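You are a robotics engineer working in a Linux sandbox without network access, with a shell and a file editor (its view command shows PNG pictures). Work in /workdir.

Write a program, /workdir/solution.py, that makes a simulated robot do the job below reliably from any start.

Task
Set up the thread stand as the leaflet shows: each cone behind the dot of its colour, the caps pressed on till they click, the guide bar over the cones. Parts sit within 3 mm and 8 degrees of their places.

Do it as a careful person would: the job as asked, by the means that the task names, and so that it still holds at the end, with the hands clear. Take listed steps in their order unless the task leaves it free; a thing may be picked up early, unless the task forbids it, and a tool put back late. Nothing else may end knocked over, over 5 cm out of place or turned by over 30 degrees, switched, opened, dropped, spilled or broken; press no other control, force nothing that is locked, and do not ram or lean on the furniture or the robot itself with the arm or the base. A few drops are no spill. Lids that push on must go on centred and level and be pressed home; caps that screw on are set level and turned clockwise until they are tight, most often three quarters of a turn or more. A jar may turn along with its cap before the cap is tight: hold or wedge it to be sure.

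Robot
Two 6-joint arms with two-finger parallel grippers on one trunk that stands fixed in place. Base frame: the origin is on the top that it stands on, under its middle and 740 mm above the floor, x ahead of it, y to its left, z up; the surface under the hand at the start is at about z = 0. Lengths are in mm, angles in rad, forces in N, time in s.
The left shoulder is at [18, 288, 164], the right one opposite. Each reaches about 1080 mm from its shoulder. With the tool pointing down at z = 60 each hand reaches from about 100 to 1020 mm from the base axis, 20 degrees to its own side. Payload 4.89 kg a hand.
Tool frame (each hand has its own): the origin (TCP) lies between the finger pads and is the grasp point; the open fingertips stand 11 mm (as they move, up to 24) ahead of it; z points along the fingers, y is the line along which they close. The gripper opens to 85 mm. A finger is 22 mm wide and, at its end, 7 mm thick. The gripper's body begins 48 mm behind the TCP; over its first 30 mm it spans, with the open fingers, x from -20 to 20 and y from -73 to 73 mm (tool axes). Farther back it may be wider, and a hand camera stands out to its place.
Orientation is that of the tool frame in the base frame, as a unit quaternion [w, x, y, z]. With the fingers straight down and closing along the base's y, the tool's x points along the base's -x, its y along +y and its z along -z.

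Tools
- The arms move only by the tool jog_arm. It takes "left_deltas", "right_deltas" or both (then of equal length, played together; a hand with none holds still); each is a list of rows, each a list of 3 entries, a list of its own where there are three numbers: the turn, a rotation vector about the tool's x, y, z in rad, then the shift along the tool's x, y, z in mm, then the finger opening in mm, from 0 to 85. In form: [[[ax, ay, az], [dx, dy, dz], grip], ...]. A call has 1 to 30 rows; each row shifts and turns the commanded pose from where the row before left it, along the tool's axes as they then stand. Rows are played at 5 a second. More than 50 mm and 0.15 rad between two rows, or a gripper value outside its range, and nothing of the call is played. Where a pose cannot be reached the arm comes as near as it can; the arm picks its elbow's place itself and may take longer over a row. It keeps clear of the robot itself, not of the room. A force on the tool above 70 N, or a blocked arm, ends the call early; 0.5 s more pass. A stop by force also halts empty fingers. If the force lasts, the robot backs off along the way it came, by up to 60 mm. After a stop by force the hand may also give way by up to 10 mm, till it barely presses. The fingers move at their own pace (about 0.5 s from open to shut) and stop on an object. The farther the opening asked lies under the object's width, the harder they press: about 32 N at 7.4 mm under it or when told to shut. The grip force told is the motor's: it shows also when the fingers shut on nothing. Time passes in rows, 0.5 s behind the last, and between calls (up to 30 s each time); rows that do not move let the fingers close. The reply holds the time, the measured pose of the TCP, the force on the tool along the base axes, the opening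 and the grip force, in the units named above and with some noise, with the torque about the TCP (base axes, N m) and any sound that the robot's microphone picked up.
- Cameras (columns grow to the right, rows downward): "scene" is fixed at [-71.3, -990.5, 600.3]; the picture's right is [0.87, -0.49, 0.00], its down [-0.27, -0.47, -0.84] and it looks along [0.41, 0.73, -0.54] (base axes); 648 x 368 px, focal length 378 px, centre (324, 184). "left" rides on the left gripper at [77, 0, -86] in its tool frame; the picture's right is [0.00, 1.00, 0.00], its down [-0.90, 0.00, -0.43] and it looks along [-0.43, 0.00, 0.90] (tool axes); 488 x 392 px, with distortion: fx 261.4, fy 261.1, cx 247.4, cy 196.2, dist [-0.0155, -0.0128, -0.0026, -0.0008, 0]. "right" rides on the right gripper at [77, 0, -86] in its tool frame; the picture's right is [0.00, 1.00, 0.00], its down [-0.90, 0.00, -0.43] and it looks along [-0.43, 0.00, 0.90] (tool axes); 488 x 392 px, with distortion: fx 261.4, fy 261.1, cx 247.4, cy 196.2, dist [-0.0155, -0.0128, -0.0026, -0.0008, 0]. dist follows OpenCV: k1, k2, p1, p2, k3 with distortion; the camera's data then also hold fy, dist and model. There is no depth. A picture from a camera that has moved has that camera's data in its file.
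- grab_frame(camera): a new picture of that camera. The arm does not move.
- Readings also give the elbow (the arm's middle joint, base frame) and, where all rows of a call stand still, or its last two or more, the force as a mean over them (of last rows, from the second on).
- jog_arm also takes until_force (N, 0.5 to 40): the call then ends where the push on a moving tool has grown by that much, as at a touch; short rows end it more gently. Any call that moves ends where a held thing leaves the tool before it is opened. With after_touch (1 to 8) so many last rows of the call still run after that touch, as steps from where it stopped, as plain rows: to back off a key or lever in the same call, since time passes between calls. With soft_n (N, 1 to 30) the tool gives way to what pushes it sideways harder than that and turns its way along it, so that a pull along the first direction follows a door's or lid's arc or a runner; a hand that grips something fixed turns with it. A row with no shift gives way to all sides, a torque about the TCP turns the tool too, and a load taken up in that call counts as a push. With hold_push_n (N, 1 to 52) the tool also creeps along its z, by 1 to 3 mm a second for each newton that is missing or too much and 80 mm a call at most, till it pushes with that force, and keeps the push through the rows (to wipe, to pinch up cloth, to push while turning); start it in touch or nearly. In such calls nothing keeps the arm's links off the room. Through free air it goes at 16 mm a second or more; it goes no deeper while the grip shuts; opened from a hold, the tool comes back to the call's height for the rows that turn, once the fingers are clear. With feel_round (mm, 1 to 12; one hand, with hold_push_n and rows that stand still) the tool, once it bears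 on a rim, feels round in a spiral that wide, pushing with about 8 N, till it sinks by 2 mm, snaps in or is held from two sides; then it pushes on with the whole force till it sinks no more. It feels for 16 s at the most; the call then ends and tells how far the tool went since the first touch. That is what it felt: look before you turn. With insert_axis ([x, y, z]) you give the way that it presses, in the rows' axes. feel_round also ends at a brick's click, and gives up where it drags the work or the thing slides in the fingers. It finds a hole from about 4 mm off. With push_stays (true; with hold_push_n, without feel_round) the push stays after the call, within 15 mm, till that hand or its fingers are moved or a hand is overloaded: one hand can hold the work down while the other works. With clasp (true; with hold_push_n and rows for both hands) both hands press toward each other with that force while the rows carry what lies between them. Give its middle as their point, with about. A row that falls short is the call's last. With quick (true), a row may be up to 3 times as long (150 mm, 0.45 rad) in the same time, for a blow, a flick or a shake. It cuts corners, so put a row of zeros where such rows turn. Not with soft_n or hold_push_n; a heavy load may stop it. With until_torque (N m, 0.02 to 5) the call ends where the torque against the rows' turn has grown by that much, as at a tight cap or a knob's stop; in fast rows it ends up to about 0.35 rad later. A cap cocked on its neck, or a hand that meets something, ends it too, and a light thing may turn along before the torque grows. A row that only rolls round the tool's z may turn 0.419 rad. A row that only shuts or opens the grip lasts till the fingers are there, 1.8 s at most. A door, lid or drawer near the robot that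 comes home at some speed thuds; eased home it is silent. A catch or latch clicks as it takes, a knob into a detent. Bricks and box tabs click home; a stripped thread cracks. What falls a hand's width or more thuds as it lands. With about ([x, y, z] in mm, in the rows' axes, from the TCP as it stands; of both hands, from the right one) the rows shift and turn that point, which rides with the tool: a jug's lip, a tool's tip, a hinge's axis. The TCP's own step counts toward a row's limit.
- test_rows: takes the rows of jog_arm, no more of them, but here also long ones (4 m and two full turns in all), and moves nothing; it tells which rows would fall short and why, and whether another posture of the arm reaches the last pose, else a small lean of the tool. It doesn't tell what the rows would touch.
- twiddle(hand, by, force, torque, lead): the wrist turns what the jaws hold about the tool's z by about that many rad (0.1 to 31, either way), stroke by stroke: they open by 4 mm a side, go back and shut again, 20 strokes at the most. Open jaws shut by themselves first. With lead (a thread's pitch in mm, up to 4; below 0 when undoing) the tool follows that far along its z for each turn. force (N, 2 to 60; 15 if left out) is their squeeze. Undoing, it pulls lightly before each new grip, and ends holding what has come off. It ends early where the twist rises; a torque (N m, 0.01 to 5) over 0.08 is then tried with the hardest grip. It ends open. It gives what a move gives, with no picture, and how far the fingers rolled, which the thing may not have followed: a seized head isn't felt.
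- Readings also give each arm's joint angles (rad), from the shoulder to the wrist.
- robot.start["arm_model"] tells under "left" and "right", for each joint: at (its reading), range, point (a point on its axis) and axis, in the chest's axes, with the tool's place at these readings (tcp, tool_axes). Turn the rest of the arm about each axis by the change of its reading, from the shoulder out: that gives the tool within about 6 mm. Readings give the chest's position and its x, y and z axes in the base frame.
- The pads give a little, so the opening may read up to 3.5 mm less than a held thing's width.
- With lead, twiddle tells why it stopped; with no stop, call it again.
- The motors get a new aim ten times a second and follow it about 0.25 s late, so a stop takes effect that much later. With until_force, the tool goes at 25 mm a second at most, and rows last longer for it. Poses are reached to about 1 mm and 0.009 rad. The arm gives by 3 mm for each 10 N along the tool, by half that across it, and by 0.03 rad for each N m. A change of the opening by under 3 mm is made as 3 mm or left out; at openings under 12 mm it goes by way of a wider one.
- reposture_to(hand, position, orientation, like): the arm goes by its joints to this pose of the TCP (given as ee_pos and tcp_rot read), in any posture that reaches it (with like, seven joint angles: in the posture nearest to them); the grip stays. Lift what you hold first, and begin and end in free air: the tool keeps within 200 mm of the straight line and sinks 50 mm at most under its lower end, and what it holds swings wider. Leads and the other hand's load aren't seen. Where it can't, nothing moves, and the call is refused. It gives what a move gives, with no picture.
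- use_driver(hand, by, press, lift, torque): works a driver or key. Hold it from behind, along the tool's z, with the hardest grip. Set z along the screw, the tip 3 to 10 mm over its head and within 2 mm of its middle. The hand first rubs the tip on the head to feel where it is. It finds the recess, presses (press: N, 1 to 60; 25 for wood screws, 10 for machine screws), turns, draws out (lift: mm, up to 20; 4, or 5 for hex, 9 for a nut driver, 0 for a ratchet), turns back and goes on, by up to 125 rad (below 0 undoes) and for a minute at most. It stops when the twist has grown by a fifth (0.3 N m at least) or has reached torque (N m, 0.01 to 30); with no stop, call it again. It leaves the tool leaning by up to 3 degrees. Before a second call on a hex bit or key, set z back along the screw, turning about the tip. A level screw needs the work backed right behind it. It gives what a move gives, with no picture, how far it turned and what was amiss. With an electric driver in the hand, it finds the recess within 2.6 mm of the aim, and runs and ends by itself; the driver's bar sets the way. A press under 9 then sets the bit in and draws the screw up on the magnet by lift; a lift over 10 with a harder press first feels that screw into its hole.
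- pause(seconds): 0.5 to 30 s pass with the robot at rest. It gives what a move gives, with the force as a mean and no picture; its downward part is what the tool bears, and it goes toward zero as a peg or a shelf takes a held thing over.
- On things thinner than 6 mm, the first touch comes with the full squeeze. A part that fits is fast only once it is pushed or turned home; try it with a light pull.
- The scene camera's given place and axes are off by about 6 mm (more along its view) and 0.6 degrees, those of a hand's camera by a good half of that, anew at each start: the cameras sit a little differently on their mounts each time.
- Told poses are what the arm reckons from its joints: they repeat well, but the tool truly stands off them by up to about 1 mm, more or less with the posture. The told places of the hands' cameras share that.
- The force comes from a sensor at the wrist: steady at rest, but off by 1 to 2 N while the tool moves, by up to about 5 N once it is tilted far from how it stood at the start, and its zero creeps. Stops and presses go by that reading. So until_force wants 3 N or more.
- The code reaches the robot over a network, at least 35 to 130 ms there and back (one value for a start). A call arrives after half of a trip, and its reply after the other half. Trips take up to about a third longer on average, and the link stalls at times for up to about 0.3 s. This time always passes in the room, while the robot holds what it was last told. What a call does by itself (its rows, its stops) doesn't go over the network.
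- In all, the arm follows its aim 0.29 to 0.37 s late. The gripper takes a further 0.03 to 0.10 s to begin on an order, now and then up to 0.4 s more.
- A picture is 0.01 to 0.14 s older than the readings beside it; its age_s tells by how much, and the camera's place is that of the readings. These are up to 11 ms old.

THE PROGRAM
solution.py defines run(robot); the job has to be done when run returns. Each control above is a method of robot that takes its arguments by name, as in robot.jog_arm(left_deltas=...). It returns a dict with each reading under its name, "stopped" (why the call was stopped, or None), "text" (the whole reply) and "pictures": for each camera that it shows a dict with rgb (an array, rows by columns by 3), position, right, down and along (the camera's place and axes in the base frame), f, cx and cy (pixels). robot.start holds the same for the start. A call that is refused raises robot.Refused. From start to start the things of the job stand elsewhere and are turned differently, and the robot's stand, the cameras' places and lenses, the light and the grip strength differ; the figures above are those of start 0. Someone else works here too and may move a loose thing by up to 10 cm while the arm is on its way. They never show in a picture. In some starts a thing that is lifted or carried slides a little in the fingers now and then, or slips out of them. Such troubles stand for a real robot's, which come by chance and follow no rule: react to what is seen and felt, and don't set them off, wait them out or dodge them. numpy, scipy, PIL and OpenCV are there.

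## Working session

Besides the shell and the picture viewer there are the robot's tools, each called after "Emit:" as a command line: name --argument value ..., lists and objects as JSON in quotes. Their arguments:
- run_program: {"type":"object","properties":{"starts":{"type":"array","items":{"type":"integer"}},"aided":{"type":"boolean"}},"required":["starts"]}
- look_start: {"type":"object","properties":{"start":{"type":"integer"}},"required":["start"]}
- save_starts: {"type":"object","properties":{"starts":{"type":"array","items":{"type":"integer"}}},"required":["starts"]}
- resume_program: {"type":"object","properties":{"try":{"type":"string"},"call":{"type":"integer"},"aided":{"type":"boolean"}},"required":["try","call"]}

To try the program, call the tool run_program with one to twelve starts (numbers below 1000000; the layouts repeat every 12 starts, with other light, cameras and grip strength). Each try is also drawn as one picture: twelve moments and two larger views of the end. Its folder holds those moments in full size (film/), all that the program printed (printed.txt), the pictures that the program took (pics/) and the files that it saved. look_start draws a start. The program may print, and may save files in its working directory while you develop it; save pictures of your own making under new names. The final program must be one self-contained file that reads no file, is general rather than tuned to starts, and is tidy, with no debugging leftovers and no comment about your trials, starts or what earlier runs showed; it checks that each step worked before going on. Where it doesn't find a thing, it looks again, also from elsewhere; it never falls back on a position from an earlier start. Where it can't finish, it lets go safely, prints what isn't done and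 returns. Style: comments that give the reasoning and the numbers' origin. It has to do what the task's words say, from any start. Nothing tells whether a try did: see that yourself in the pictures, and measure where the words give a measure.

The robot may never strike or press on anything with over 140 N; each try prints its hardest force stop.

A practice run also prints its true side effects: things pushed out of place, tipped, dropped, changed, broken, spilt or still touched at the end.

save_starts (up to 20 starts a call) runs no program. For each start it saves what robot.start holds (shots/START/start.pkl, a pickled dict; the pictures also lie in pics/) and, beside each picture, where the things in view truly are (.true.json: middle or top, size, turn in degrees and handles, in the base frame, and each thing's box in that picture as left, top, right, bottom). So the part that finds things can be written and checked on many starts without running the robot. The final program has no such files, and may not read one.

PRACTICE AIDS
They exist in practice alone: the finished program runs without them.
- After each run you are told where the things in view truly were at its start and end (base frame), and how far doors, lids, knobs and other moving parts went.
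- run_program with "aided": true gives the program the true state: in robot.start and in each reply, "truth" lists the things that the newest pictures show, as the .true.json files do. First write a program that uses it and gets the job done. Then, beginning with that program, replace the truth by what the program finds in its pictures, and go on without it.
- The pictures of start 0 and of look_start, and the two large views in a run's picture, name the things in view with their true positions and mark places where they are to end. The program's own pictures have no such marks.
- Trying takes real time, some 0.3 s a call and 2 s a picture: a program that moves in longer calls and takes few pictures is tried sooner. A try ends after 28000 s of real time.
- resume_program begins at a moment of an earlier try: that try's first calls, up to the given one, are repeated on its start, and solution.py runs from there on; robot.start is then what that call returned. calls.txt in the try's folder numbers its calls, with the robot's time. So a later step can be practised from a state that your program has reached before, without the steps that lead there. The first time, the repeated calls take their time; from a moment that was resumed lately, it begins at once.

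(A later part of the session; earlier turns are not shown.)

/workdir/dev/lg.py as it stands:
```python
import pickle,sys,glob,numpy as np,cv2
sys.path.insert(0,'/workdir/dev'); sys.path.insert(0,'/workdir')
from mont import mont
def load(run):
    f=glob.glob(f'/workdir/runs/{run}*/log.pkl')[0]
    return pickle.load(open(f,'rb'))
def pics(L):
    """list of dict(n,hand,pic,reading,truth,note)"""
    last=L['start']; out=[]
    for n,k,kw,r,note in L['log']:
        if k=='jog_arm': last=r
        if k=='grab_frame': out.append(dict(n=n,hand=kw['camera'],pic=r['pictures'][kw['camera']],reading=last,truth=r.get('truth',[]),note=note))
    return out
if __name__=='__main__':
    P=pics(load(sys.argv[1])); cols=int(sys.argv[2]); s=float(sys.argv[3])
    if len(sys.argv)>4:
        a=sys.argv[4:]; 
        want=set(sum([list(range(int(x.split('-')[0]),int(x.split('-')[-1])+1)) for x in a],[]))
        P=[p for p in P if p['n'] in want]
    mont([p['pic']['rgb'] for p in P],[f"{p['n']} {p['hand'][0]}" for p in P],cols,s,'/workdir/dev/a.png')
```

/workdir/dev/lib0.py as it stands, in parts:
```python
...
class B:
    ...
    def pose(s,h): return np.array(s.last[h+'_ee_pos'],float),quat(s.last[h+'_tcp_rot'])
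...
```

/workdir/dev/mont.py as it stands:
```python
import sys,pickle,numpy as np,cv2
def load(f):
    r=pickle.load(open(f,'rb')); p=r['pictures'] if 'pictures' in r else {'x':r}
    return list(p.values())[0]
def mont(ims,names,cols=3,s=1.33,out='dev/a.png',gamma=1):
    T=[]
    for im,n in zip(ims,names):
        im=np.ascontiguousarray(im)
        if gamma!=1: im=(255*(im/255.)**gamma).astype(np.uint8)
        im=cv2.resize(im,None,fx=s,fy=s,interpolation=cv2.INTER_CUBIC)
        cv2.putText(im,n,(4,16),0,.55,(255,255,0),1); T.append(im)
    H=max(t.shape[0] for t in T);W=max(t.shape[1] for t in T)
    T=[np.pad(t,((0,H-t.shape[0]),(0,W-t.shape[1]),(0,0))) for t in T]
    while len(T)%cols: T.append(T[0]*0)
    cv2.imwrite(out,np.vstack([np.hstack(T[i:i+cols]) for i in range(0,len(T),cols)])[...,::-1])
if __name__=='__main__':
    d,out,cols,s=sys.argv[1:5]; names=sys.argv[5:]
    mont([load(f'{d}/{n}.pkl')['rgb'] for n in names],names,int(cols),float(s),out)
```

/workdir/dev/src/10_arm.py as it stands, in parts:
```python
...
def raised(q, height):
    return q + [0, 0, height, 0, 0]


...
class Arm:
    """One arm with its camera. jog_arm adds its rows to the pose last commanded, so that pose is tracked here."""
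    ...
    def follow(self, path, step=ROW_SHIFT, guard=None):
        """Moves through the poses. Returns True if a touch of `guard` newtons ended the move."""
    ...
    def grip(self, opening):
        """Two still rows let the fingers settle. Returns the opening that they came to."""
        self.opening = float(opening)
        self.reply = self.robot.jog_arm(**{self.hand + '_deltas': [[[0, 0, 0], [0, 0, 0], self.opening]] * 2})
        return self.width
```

View /workdir/dev/a.png

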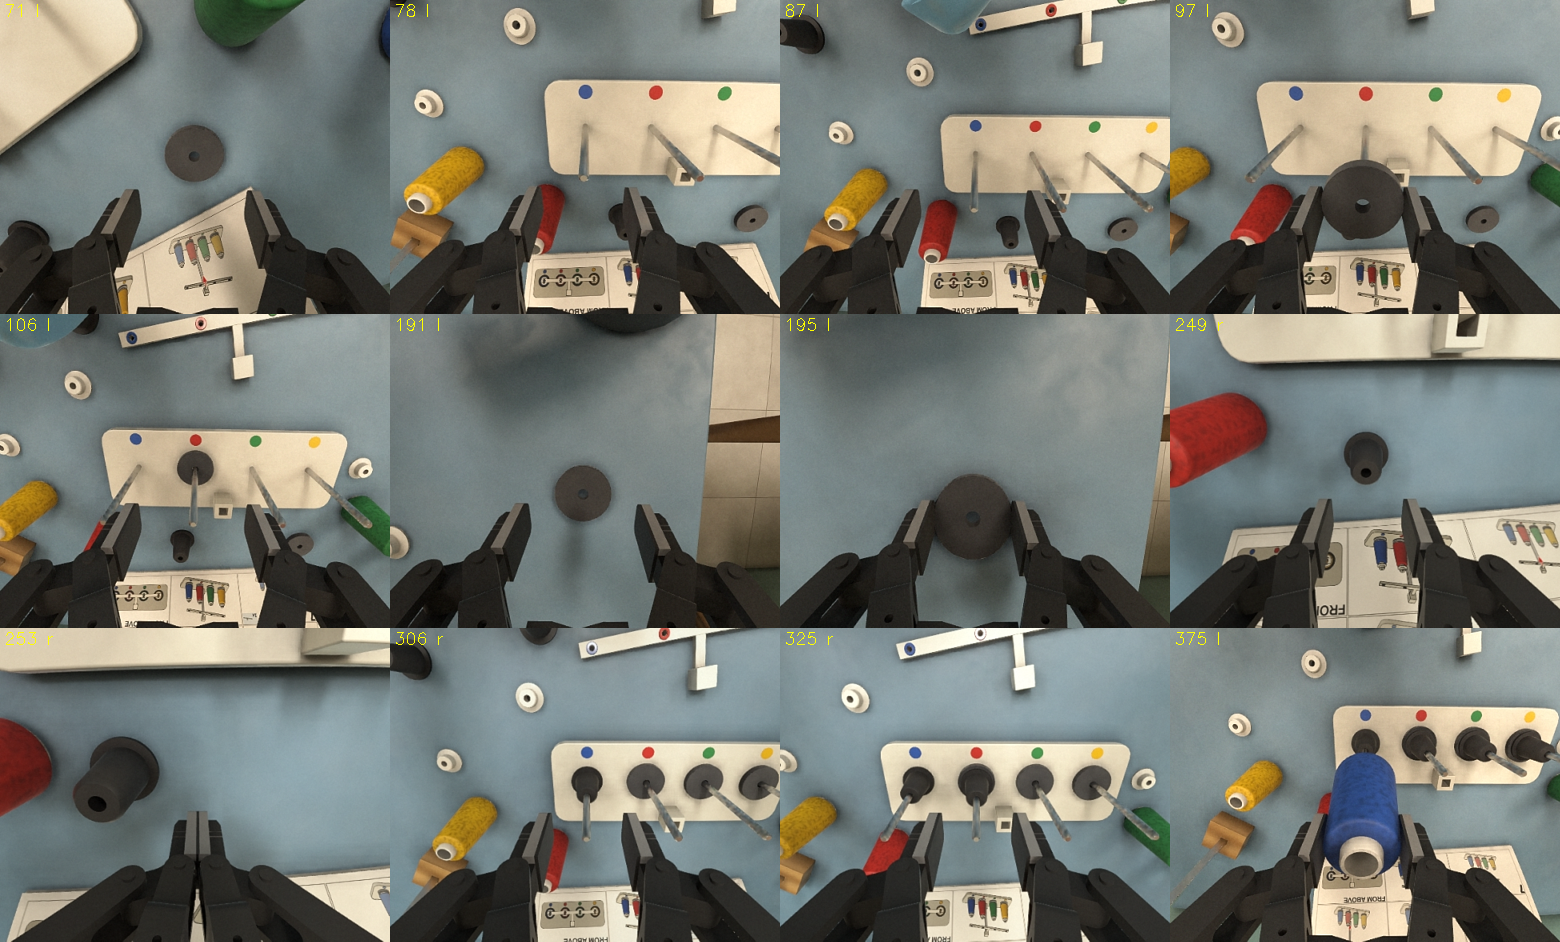

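```bash
cd /workdir && for r in 003 004 005 006; do echo == $r; head -c 2500 runs/${r}_start0/printed.txt; done; python3 - <<'EOF'
import sys; sys.path.insert(0,'dev')
from lg import *
L=load('013_start36')
for n,k,kw,r,_ in L['log']:
    if n in (74,194): print(kw, r['text'])
EOF
```

```text
== 003
dict_keys(['stopped', 'text', 't', 'left_ee_pos', 'left_tcp_rot', 'left_contact_force', 'left_moment', 'left_width', 'left_gripper_force', 'left_joint angles', 'left_elbow', 'right_ee_pos', 'right_tcp_rot', 'right_contact_force', 'right_moment', 'right_width', 'right_gripper_force', 'right_joint angles', 'right_elbow', 'chest position', 'chest axes', 'truth', 'pictures', 'arm_model'])
{'name': 'thread stand base', 'centre': [367.0, -152.0, 74.0], 'size': [356.0, 128.0, 149.0], 'yaw': -89.0, 'tilt': 0, 'foot_top_z': [0.0, 149.0]}
{'name': 'felt pad', 'centre': [329.0, 262.0, 5.0], 'size': [54.0, 54.0, 9.0], 'yaw': -35.0, 'tilt': 0, 'foot_top_z': [0.0, 9.0]}
{'name': 'cone holder', 'centre': [168.0, -341.0, 24.0], 'size': [46.0, 44.0, 47.0], 'yaw': -46.0, 'tilt': 0, 'foot_top_z': [0.0, 47.0]}
{'name': 'yellow thread cone', 'centre': [427.0, -454.0, 53.0], 'size': [56.0, 56.0, 105.0], 'yaw': -82.0, 'tilt': 0, 'foot_top_z': [0.0, 105.0]}
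{'name': 'felt pad', 'centre': [269.0, 72.0, 5.0], 'size': [54.0, 54.0, 9.0], 'yaw': -94.0, 'tilt': 0, 'foot_top_z': [0.0, 9.0]}
{'name': 'cone holder', 'centre': [209.0, -501.0, 24.0], 'size': [46.0, 44.0, 47.0], 'yaw': 82.0, 'tilt': 0, 'foot_top_z': [0.0, 47.0]}
{'name': 'green thread cone', 'centre': [433.0, 91.0, 53.0], 'size': [56.0, 56.0, 105.0], 'yaw': -98.0, 'tilt': 0, 'foot_top_z': [0.0, 105.0]}
{'name': 'felt pad', 'centre': [520.0, 9.0, 5.0], 'size': [54.0, 54.0, 9.0], 'yaw': -113.0, 'tilt': 0, 'foot_top_z': [0.0, 9.0]}
{'name': 'cone holder', 'centre': [518.0, -214.0, 24.0], 'size': [46.0, 44.0, 47.0], 'yaw': 158.0, 'tilt': 0, 'foot_top_z': [0.0, 47.0]}
{'name': 'red thread cone', 'centre': [485.0, -336.0, 53.0], 'size': [56.0, 56.0, 105.0], 'yaw': -86.0, 'tilt': 0, 'foot_top_z': [0.0, 105.0]}
{'name': 'cone holder', 'centre': [234.0, -661.0, 24.0], 'size': [46.0, 44.0, 47.0], 'yaw': -59.0, 'tilt': 0, 'foot_top_z': [0.0, 47.0]}
{'name': 'blue thread cone', 'centre': [509.0, 205.0, 53.0], 'size': [56.0, 56.0, 105.0], 'yaw': 41.0, 'tilt': 0, 'foot_top_z': [0.0, 105.0]}
{'name': 'square mast', 'centre': [557.0, -550.0, 111.0], 'size': [12.0, 12.0, 210.0], 'yaw': -121.0, 'tilt': 0, 'foot_top_z': [6.0, 216.0]}
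{'name': 'thread guide bar', 'centre': [197.0, -147.0, 13.0], 'size': [284.0, 75.0, 26.0], 'yaw': -78.0, 'tilt': 0, 'foot_top_z': [0.0, 26.0]}
{'name': 'spool cap', 'centre': [339.0, 182.0, 8.0], 'size': [36.0, 36.0, 16.0], 'yaw': -88.0, 'tilt': 0, 'foot_top_z': [0.0, 16.0]}
{'name': 'spool cap', 'centre': [341.0,== 004
left t 1.9 goal [600. 300. 400.] err [-0.1 -0.7  0.6] [ 0.002 -0.004  0.   ] F [0.0, -0.2, -0.1] w 85.2 []
left t 3.6 goal [400. 400. 400.] err [0.8 0.2 0.3] [ 0.    -0.002  0.   ] F [0.0, 0.1, 0.2] w 85.2 []
right t 4.8 goal [ 522. -404.  420.] err [-0.7  0.1  0.1] [ 0.    -0.002  0.   ] F [-0.4, 0.3, 0.0] w 85.2 []
right t 6.9 goal [ 380. -150.  300.] err [ 0.2 -0.6  0.4] [0.002 0.002 0.   ] F [0.3, -0.1, 0.2] w 85.2 []
right t 8.2 goal [ 380. -150.  200.] err [-0.1  0.9 -0.4] [0.    0.004 0.   ] F [-0.1, 0.4, 0.8] w 85.2 []
right t 9.4 goal [ 430. -150.  185.] err [ 0.5 -0.6  0.6] [-0.004 -0.004  0.   ] F [-0.6, 0.2, 0.4] w 85.2 []
right t 10.8 goal [ 380. -230.  185.] err [0.2 0.6 0. ] [-0.002 -0.004  0.   ] F [0.2, 0.6, 0.3] w 85.2 []
right t 12.4 goal [380. -70. 185.] err [-0.6 -0.6 -0.6] [0.006 0.006 0.   ] F [-0.1, 0.3, 0.4] w 85.2 []
right t 14.0 goal [ 330. -150.  185.] err [ 0.1 -0.1  0.1] [-0.0024 -0.003   0.0068] F [0.8, 0.4, -1.5] w 85.2 []
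right t 15.2 goal [ 290. -150.  130.] err [ 0.5 -0.9 -0.3] [-0.0007  0.0059 -0.0019] F [0.9, -1.0, -1.5] w 85.2 []
right t 16.6 goal [ 290. -150.  200.] err [-0.7  0.3 -0.3] [ 0.004  -0.0053 -0.0006] F [0.2, 0.1, -1.1] w 85.2 []
right t 18.0 goal [ 230. -150.  200.] err [0.9 0.5 1.2] [-0.002 -0.004  0.   ] F [-0.2, 0.7, -0.3] w 85.2 []
right t 19.2 goal [ 230. -150.  120.] err [-1.2  0.  -0.7] [0.004 0.006 0.   ] F [0.1, 0.1, 1.0] w 85.2 []
right t 20.3 goal [ 230. -150.   65.] err [0.5 0.  0.1] [-0.004  0.     0.   ] F [-0.2, 0.6, 0.8] w 85.2 []
right t 22.7 goal [ 220. -150.  180.] err [-0.1  0.2  0.1] [ 0.001  -0.0018 -0.0016] F [-0.1, 0.1, -0.1] w 85.2 []
right t 24.1 goal [ 220. -150.   80.] err [0.4 0.  0.1] [0.0032 0.0024 0.0002] F [0.6, 0.3, 0.8] w 85.2 []
right t 25.5 goal [ 220. -150.  200.] err [-0.7 -0.6  0. ] [ 0.0019 -0.0035  0.0011] F [-0.2, -0.4, 0.0] w 85.2 []
right t 28.1 goal [ 340. -485.  260.] err [ 0.4 -0.2 -0.4] [-0.004  0.008 -0.002] F [-0.2, 0.5, 0.5] w 85.2 []
right t 29.7 goal [ 340. -485.  120.] err [ 0.4 -0.4  0.8] [ 0.002  0.004 -0.002] F [0.2, 0.3, 0.8] w 85.2 []
right t 30.8 goal [ 340. -485.   40.] err [ 1.2  0.  -0.3] [ 0.006 -0.004 -0.002] F [-0.2, 0.3, 1.1] w 85.2 []
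right t 32.4 goal [ 427. -454.  170.] err [-0.2 -0.3 -0.1] [-0.002 -0.004  0.008] F [0.3, 0.4, 0.2] w 85.2 []
right t 33.5 goal [ 467. -454.  150.] err [-0.1 -0.3 -0.3] [-0.004  0.     0.   ] F [-0.9, 0.3, 0.6] w 85.2 []
right t 35.1 goal [ 367. -454.  140.] err [0.6 0.1 0.2] [ 0.0014  0.0028 -0.0024] F [1.4== 005
right t 1.5 goal [ 350. -400.  300.] err [-0.4  0.  -0.3] [ 0.002 -0.006 -0.002] F [0.3, 0.5, 0.9] w 85.2 []
start 1.5 [ 349.6 -400.   299.7] [ 0.002 -0.006 -0.002] [0.3, 0.5, 0.9] 85.2 0.1 None
zero 2.6 [ 350.1 -399.9  299.4] [ 0.002  0.    -0.002] [0.1, 0.0, 0.6] 85.2 0.1 None
zero 3.5 [ 350.1 -399.9  299.4] [ 0.002  0.    -0.002] [0.3, 0.2, 0.8] 85.2 0.1 None
zero 4.4 [ 350.1 -399.9  299.4] [ 0.002  0.    -0.002] [0.2, 0.2, 0.8] 85.2 0.1 None
zero 5.3 [ 350.1 -399.9  299.4] [ 0.002  0.    -0.002] [0.3, 0.2, 0.8] 85.2 0.0 None
pause 6.9 [ 350.1 -399.9  299.5] [ 0.002  0.    -0.002] [0.0, 0.3, 0.4] 85.2 0.0 None
pause 8.4 [ 350.1 -399.9  299.5] [ 0.002  0.    -0.002] [0.1, 0.1, 0.7] 85.2 0.2 None
y+.3 9.3 [ 350.1 -399.9  299.4] [ 0.002  0.    -0.002] [0.4, 0.3, 0.5] 85.2 0.0 None
y+.3 10.3 [ 350.1 -399.9  299.4] [ 0.002  0.    -0.002] [0.2, 0.1, 0.5] 85.2 0.2 None
y+.3 11.2 [ 350.6 -399.3  299.4] [ 0.002  0.    -0.002] [-0.1, 0.2, 0.7] 85.2 0.0 None
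y+.3 12.1 [ 350.6 -399.3  299.4] [ 0.002  0.    -0.002] [-0.2, 0.1, 0.6] 85.2 0.1 None
y+.3 13.0 [ 349.5 -398.6  299.4] [ 0.002  0.    -0.002] [-0.1, -0.3, 0.0] 85.2 0.0 None
y+.3 13.9 [ 349.5 -398.7  299.4] [ 0.002  0.    -0.002] [-0.1, -0.1, 0.1] 85.2 0.2 None
y-1 14.8 [ 350.8 -399.3  299.2] [ 0.002  0.    -0.002] [0.2, 0.3, 0.1] 85.2 0.1 None
y-1 15.7 [ 350.  -400.   299.4] [ 0.002  0.    -0.002] [-0.3, 0.3, 0.3] 85.2 0.1 None
y-1 16.6 [ 350.5 -401.4  299.3] [ 0.002  0.    -0.002] [-0.4, 0.7, 0.6] 85.2 0.0 None
y-1 17.6 [ 350.  -402.3  299.4] [ 0.002  0.    -0.002] [-0.5, 0.6, 0.7] 85.2 0.0 None
y-1 18.5 [ 350.5 -403.6  299.1] [ 0.002  0.    -0.002] [0.1, 0.7, 0.2] 85.2 0.1 None
y-1 19.4 [ 350.4 -403.6  299. ] [ 0.002  0.    -0.002] [0.0, 0.7, 0.0] 85.2 0.2 None
z3 20.3 [ 349.9 -404.5  296.4] [ 0.002 -0.002 -0.002] [-0.1, 0.7, 0.4] 85.2 0.0 None
z3 21.2 [ 350.4 -404.4  293.6] [ 0.002  0.    -0.002] [0.5, 0.6, 0.6] 85.2 0.0 None
z3 22.1 [ 350.  -404.5  290.6] [ 0.002  0.    -0.002] [0.7, 0.4, 1.2] 85.2 0.0 None
z3 23.0 [ 350.2 -404.3  287.5] [ 0.002  0.    -0.002] [-0.2, 0.9, 1.3] 85.2 0.1 None
z10 23.9 [ 350.1 -404.3  277.6] [ 0.002  0.    -0.002] [0.0, 0.2, 1.1] 85.2 0.1 None
z10 24.9 [ 350.2 -404.6  267.9] [ 0.002  0.    -0.002] [1.1, 0.1, 0.8] 85.2 0.1 None
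z10 25.8 [ 350.  -404.5  257.4] [ 0.002  0.    -0.002] [-0.1, -0.1, 0.8] 85.2 0.1 None
z10 26.7 [ 350.  -404.3  247.7] [ 0.002  0.    -0.002] [-0.2, -0.2, 1.6] 85.2 0.1 None
z-10,0,0 28.0 [ 349.9 -404.5  257.9] [ 0.002  0.    -0.002] [0.5, 0.2, 0.1] 8== 006
left t 1.9 goal [600. 300. 400.] err [-0.3 -0.7  0.4] [ 0.002 -0.004  0.   ] F [-0.2, -0.2, -0.1] w 85.2 []
left t 3.4 goal [450. 300. 400.] err [ 0.9 -0.1  0.9] [-0.002 -0.     0.   ] F [0.5, -0.4, 0.4] w 85.2 []
right t 5.3 goal [ 350. -600.  300.] err [-0.4  0.3  0.1] [-0.002 -0.004 -0.002] F [0.7, 0.2, -0.3] w 85.2 []
right t 7.2 goal [ 370. -640.   40.] err [-0.9 -0.4  0.3] [ 0.     0.002 -0.002] F [-0.1, 0.5, 1.1] w 85.2 []
right t 8.2 goal [ 370. -640.   32.] err [ 0.6 -0.2 -0.2] [0.002 0.    0.006] F [-0.3, 0.4, 0.8] w 85.2 []
touch85 14.3 [ 370.1 -640.2   11.1] [0.    0.    0.006] [0.5, 0.5, 1.3] 85.2 0.7 stopped in row 23 (right hand): the force on the tool changed by as much as was asked; the commanded pose now lies on the row's line, as far along as the tool got
t: 14.3
left_ee_pos: [451.3, 299.7, 400.8]
left_tcp_rot: [0.001, -0.001, 1.0, 0.0]
left_contact_force: [0.7, -0.5, -0.1]
left_moment: [0.08, 0.08, 0.01]
left_width: 85.2
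left_gripper_force: 0.1
left_joint angles: [-0.037, -0.237, 0.0, 1.641, 1.403, 1.571, -0.035]
left_elbow: [-40.0, 409.0, 576.8]
right_ee_pos: [370.1, -640.2, 11.1]
right_tcp_rot: [0.0, 0.003, 1.0, 0.0]
right_contact_force: [0.5, 0.5, 1.3]
right_moment: [-0.07, 0.06, 0.02]
right_width: 85.2
right_gripper_force: 0.7
right_joint angles: [-0.977, 0.115, 0.0, 2.471, 2.587, 1.571, -0.97]
right_elbow: [93.0, -457.0, 586.1]
right joints allow a turn about the tool's z of: [4.014, -2.094]
chest position: [-0.1, -0.0, 164.1]
chest axes: [[1.0, 0.0, 0.0], [0.0, 1.0, 0.0], [0.0, 0.0, 1.0]]
stopped in row 23 (right hand): the force on the tool changed by as much as was asked; the commanded pose now lies on the row's line, as far along as the tool got
  rest 15.3 [ 370.  -640.2   11.1] [0.    0.    0.006] [0.4, 0.5, 1.2] 85.2 0.3 None
  back5 16.3 [ 370.2 -639.8   15.9] [0.002 0.    0.006] [-0.5, -0.1, 0.0] 85.2 0.0 None
right t 17.8 goal [ 370. -640.   32.] err [-0.4 -0.7 -0.5] [ 0.002  0.    -0.002] F [-0.1, 0.4, -0.1] w 70.0 []
touch70 23.0 [ 369.6 -640.4   16.3] [ 0.     0.    -0.002] [0.3, 0.8, 1.5] 70.5 0.1 stopped in row 19 (right hand): the force on the tool changed by as much as was asked; the commanded pose now lies on the row's line, as far along as the tool got
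  rest 24.1 [ 369.6 -640.4   16.3] [ 0.     0.    -0.002] [0.1, 0.8, 1.4] 70.5 0.3 None
  back5 25.0 [ 369.7 -640.5   21.6] [ 0.002  0.    -0.002] [0.4, 0.1, 0.2] 70.0 0.0 None
right t 26.5 goal [ 370. -640.   32.] err [0.2 0.6 0. ] [ 0.002  0.    -0.002] F [0.0, -{'left_deltas': [[[0, 0, 0], [0, 0, 0], 50.0], [[0, 0, 0], [0, 0, 0], 50.0]]} t: 95.0
left_ee_pos: [520.6, 10.1, 22.3]
left_tcp_rot: [-0.001, 0.257, 0.966, 0.001]
left_contact_force: [-0.3, -0.1, -0.3]
left_mean force: [-0.36, -0.03, 0.09]
left_moment: [0.03, -0.06, 0.01]
left_width: 51.1
left_gripper_force: 0.5
left_joint angles: [0.51, 0.529, 0.0, 1.787, 2.314, 1.573, -0.01]
left_elbow: [243.9, 308.9, 531.0]
right_ee_pos: [419.7, -519.7, 430.3]
right_tcp_rot: [0.001, 0.002, 1.0, 0.0]
right_contact_force: [0.1, -0.2, 0.2]
right_mean force: [0.03, -0.2, -0.03]
right_moment: [0.02, 0.01, 0.04]
right_width: 85.2
right_gripper_force: 0.0
right_joint angles: [-0.639, -0.312, 0.0, 1.614, 1.306, 1.571, -0.635]
right_elbow: [-40.2, -337.1, 569.1]
left joints allow a turn about the tool's z of: [2.967, -2.967]
chest position: [-0.0, 0.1, 163.9]
chest axes: [[1.0, 0.0, 0.0], [0.0, 1.0, 0.0], [0.0, 0.0, 1.0]]
stopped in row 2 (left hand): the held thing left the tool; the commanded pose is now the measured one
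{'left_deltas': [[[0, 0, 0], [0, 0, 0], 50.0], [[0, 0, 0], [0, 0, 0], 50.0]]} t: 188.6
left_ee_pos: [285.0, 380.1, 25.2]
left_tcp_rot: [-0.15, -0.002, 0.989, 0.0]
left_contact_force: [0.3, 0.1, 1.3]
left_mean force: [0.1, 0.17, 0.55]
left_moment: [0.0, 0.07, 0.03]
left_width: 47.1
left_gripper_force: 1.6
left_joint angles: [-0.33, -0.204, 0.0, 2.628, 2.142, 1.667, -0.312]
left_elbow: [-18.9, 385.9, 579.9]
right_ee_pos: [419.7, -519.7, 430.3]
right_tcp_rot: [0.001, 0.002, 1.0, 0.0]
right_contact_force: [-0.1, 0.0, -0.3]
right_mean force: [-0.05, 0.0, -0.23]
right_moment: [-0.02, -0.03, 0.03]
right_width: 85.2
right_gripper_force: 0.2
right_joint angles: [-0.639, -0.312, 0.0, 1.614, 1.306, 1.571, -0.635]
right_elbow: [-39.9, -337.1, 569.0]
left joints allow a turn about the tool's z of: [2.618, -3.316]
chest position: [-0.0, 0.1, 163.9]
chest axes: [[1.0, 0.0, 0.0], [0.0, 1.0, 0.0], [0.0, 0.0, 1.0]]
```

```bash
cd /workdir && cat > dev/x1.py <<'EOF'

def run(robot):
    a = Arm(robot, 'left')
    def p(tag):
        r = a.reply; print(tag, np.round(r['left_ee_pos'],1), 'w', r['left_width'], 'gf', r['left_gripper_force'], 'F', r['left_contact_force'], (r['stopped'] or '')[20:60])
    def f(path, step=45, guard=None):
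        try: a.follow(path, step, guard)
        except Trouble as t: pass
    a.grip(46); p('g46'); a.grip(46); p('g46')
    robot.grab_frame(camera='left')
    f([raised(a.q, 40)], 10); p('up')
    f([raised(a.q, 140)]); f([pose((345.3,-28.2,205), -0.017)]); p('over')
    for g in (46, 43, 40, 36):
        a.grip(g); p(f'g{g}')
        f([pose((345.3,-28.2,190), -0.017)]); robot.grab_frame(camera='left')
        f([pose((345.3,-28.2,176), -0.017)]); f([pose((345.3,-28.2,164), -0.017)], 1.5, 6); p(' in')
        f([raised(a.q, -20)], 5, 6); p(' dn')
        f([raised(a.q, 50)], 5); p(' up')
    robot.grab_frame(camera='left')
EOF
dev/build.sh dev/x1.py
```

```text
(no output)
```

Emit:
resume_program --try "013_start37" --call 73 --aided true

```text
start 37: the program ran to its end; ended at 142 s after 35 calls; force stops 0; side effects: ts pad2 is still touched; picture: runs/014_start37/film.png
truly, at the start (base frame, mm): thread stand base middle [356.0, 100.0, 74.0], turned -91.0 degrees; felt pad middle [253.0, 482.0, 5.0], turned -179.0 degrees; cone holder middle [306.0, -405.0, 24.0], turned 149.0 degrees; yellow thread cone middle [418.0, -219.0, 53.0], turned -114.0 degrees; felt pad middle [351.0, 496.0, 5.0], turned 3.0 degrees; cone holder middle [113.0, 1.0, 24.0], turned -65.0 degrees; green thread cone middle [469.0, 330.0, 53.0], turned -4.0 degrees; felt pad middle [511.0, 243.0, 5.0], turned -28.0 degrees; cone holder middle [246.0, -249.0, 24.0], turned -95.0 degrees; red thread cone middle [487.0, -25.0, 53.0], turned -170.0 degrees; blue thread cone middle [478.0, 434.0, 53.0], turned -143.0 degrees; square mast middle [355.0, -318.0, 111.0], turned -99.0 degrees; thread guide bar middle [222.0, 139.0, 13.0], turned 91.0 degrees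; spool cap middle [258.0, 359.0, 8.0], turned -124.0 degrees; spool cap middle [331.0, -221.0, 8.0], turned -125.0 degrees; spool cap middle [376.0, 346.0, 8.0], turned -89.0 degrees
truly, at the end (base frame, mm): thread stand base middle [356.0, 100.0, 74.0], turned -91.0 degrees; cone holder middle [306.0, -405.0, 24.0], turned 149.0 degrees; yellow thread cone middle [418.0, -219.0, 53.0], turned -114.0 degrees; green thread cone middle [469.0, 330.0, 53.0], turned -4.0 degrees; felt pad middle [343.0, -29.0, 204.0], turned -15.0 degrees; cone holder middle [246.0, -249.0, 24.0], turned -95.0 degrees; red thread cone middle [487.0, -25.0, 53.0], turned -170.0 degrees; blue thread cone middle [478.0, 434.0, 53.0], turned -143.0 degrees; square mast middle [355.0, -318.0, 111.0], turned -99.0 degrees; thread guide bar middle [222.0, 139.0, 13.0], turned 91.0 degrees; spool cap middle [331.0, -221.0, 8.0], turned -125.0 degrees; spool cap middle [376.0, 346.0, 8.0], turned -89.0 degrees; spool cap middle [212.0, -75.0, 8.0], turned -57.0 degrees; mast holder middle [355.0, -318.0, 18.0], turned -99.0 degrees; leaflet middle [694.0, 144.0, 133.0], turned -90.0 degrees
g46 [512.7 242.2  23.2] w 46.4 gf 2.5 F [-0.1, 0.3, 1.5] 
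g46 [512.7 242.2  23.2] w 46.4 gf 3.2 F [0.0, 0.3, 1.2] 
up [512.3 242.1  62.5] w 46.4 gf 2.5 F [0.3, 0.1, -0.1] 
over [344.9 -28.7 203.9] w 46.4 gf 2.8 F [0.6, 0.1, 0.1] 
g46 [345.2 -28.4 203.9] w 46.4 gf 2.2 F [0.6, 0.1, 0.1] 
 in [345.6 -28.  163.6] w 46.4 gf 2.1 F [0.2, 1.1, 0.6] ft hand): the held thing left the tool; 
 dn [345.5 -27.9 143.7] w 46.4 gf 2.7 F [0.5, 0.0, -0.2] 
 up [345.7 -27.9 193.7] w 46.4 gf 2.7 F [0.4, 0.3, -0.7] 
g43 [345.7 -27.9 193.5] w 44.8 gf 3.2 F [0.6, 0.4, -0.7] 
 in [345.6 -27.9 164. ] w 44.8 gf 3.3 F [0.6, 0.6, 0.0] 
 dn [345.3 -27.8 144.4] w 44.1 gf 1.8 F [0.8, 1.9, 0.3] ft hand): the held thing left the tool; 
 up [345.3 -27.9 194.9] w 44.8 gf 3.2 F [0.7, 0.4, -0.4] 
g40 [345.4 -27.9 194.6] w 42.4 gf 5.0 F [0.7, 0.4, -0.4] 
 in [346.  -27.7 165. ] w 41.6 gf 4.9 F [0.8, 4.3, 2.0] 
 dn [345.7 -27.6 158.4] w 42.0 gf 3.8 F [0.5, 0.8, -0.4] ft hand): the force on the tool changed 
 up [345.  -28.6 208.3] w 42.0 gf 5.0 F [0.3, 0.7, -0.5] 
g36 [344.8 -28.5 209.2] w 38.8 gf 8.1 F [0.6, 0.4, -0.3] 
 in [345.6 -28.1 166.3] w 38.8 gf 7.4 F [0.0, 2.4, 4.1] 
 dn [345.5 -28.3 165.6] w 39.1 gf 7.7 F [0.7, 0.3, -0.4] ft hand): the force on the tool changed 
 up [344.5 -28.9 215.5] w 39.1 gf 8.0 F [0.4, 0.3, -0.5] 
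cpu 0
```

```bash
cd /workdir && python3 - <<'EOF'
import sys; sys.path.insert(0,'dev')
from lg import *
L=load('013_start36')
for n,k,kw,r,_ in L['log']:
    if 248<=n<=254: print(n,k,r.get('t'),[t['centre'] for t in r.get('truth',[]) if t['name']=='cone holder'], r.get('text','')[-100:].replace('\n',' | '))
EOF
ls runs/013_start36; sed -n 1,3p runs/013_start36/calls.txt | cut -c1-200
```

```text
248 jog_arm 253.3 [[168.0, -341.0, 24.0], [209.0, -501.0, 24.0], [518.0, -214.0, 24.0]] ] | chest position: [-0.0, 0.1, 163.9] | chest axes: [[1.0, 0.0, 0.0], [0.0, 1.0, 0.0], [0.0, 0.0, 1.0]]
249 grab_frame None [[168.0, -341.0, 24.0], [209.0, -501.0, 24.0], [518.0, -214.0, 24.0]] taken
250 jog_arm 254.5 [[168.0, -341.0, 24.0], [209.0, -501.0, 24.0], [518.0, -214.0, 24.0]] ] | chest position: [-0.0, 0.1, 163.9] | chest axes: [[1.0, 0.0, 0.0], [0.0, 1.0, 0.0], [0.0, 0.0, 1.0]]
251 jog_arm 257.6 [[168.0, -341.0, 24.0], [209.0, -501.0, 24.0], [494.0, -262.0, 24.0]] ] | chest position: [-0.0, 0.1, 163.9] | chest axes: [[1.0, 0.0, 0.0], [0.0, 1.0, 0.0], [0.0, 0.0, 1.0]]
252 jog_arm 258.9 [[168.0, -341.0, 24.0], [209.0, -501.0, 24.0], [494.0, -262.0, 24.0]] ] | chest position: [-0.0, 0.1, 163.9] | chest axes: [[1.0, 0.0, 0.0], [0.0, 1.0, 0.0], [0.0, 0.0, 1.0]]
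253 grab_frame None [[168.0, -341.0, 24.0], [209.0, -501.0, 24.0], [494.0, -262.0, 24.0]] taken
254 test_rows None [[168.0, -341.0, 24.0], [209.0, -501.0, 24.0], [494.0, -262.0, 24.0]] every row is in reach
calls.txt
film
film.png
log.pkl
pics
printed.txt
solution.py
1 1.3 s jog_arm
2 2.7 s jog_arm
3 6.4 s jog_arm
```

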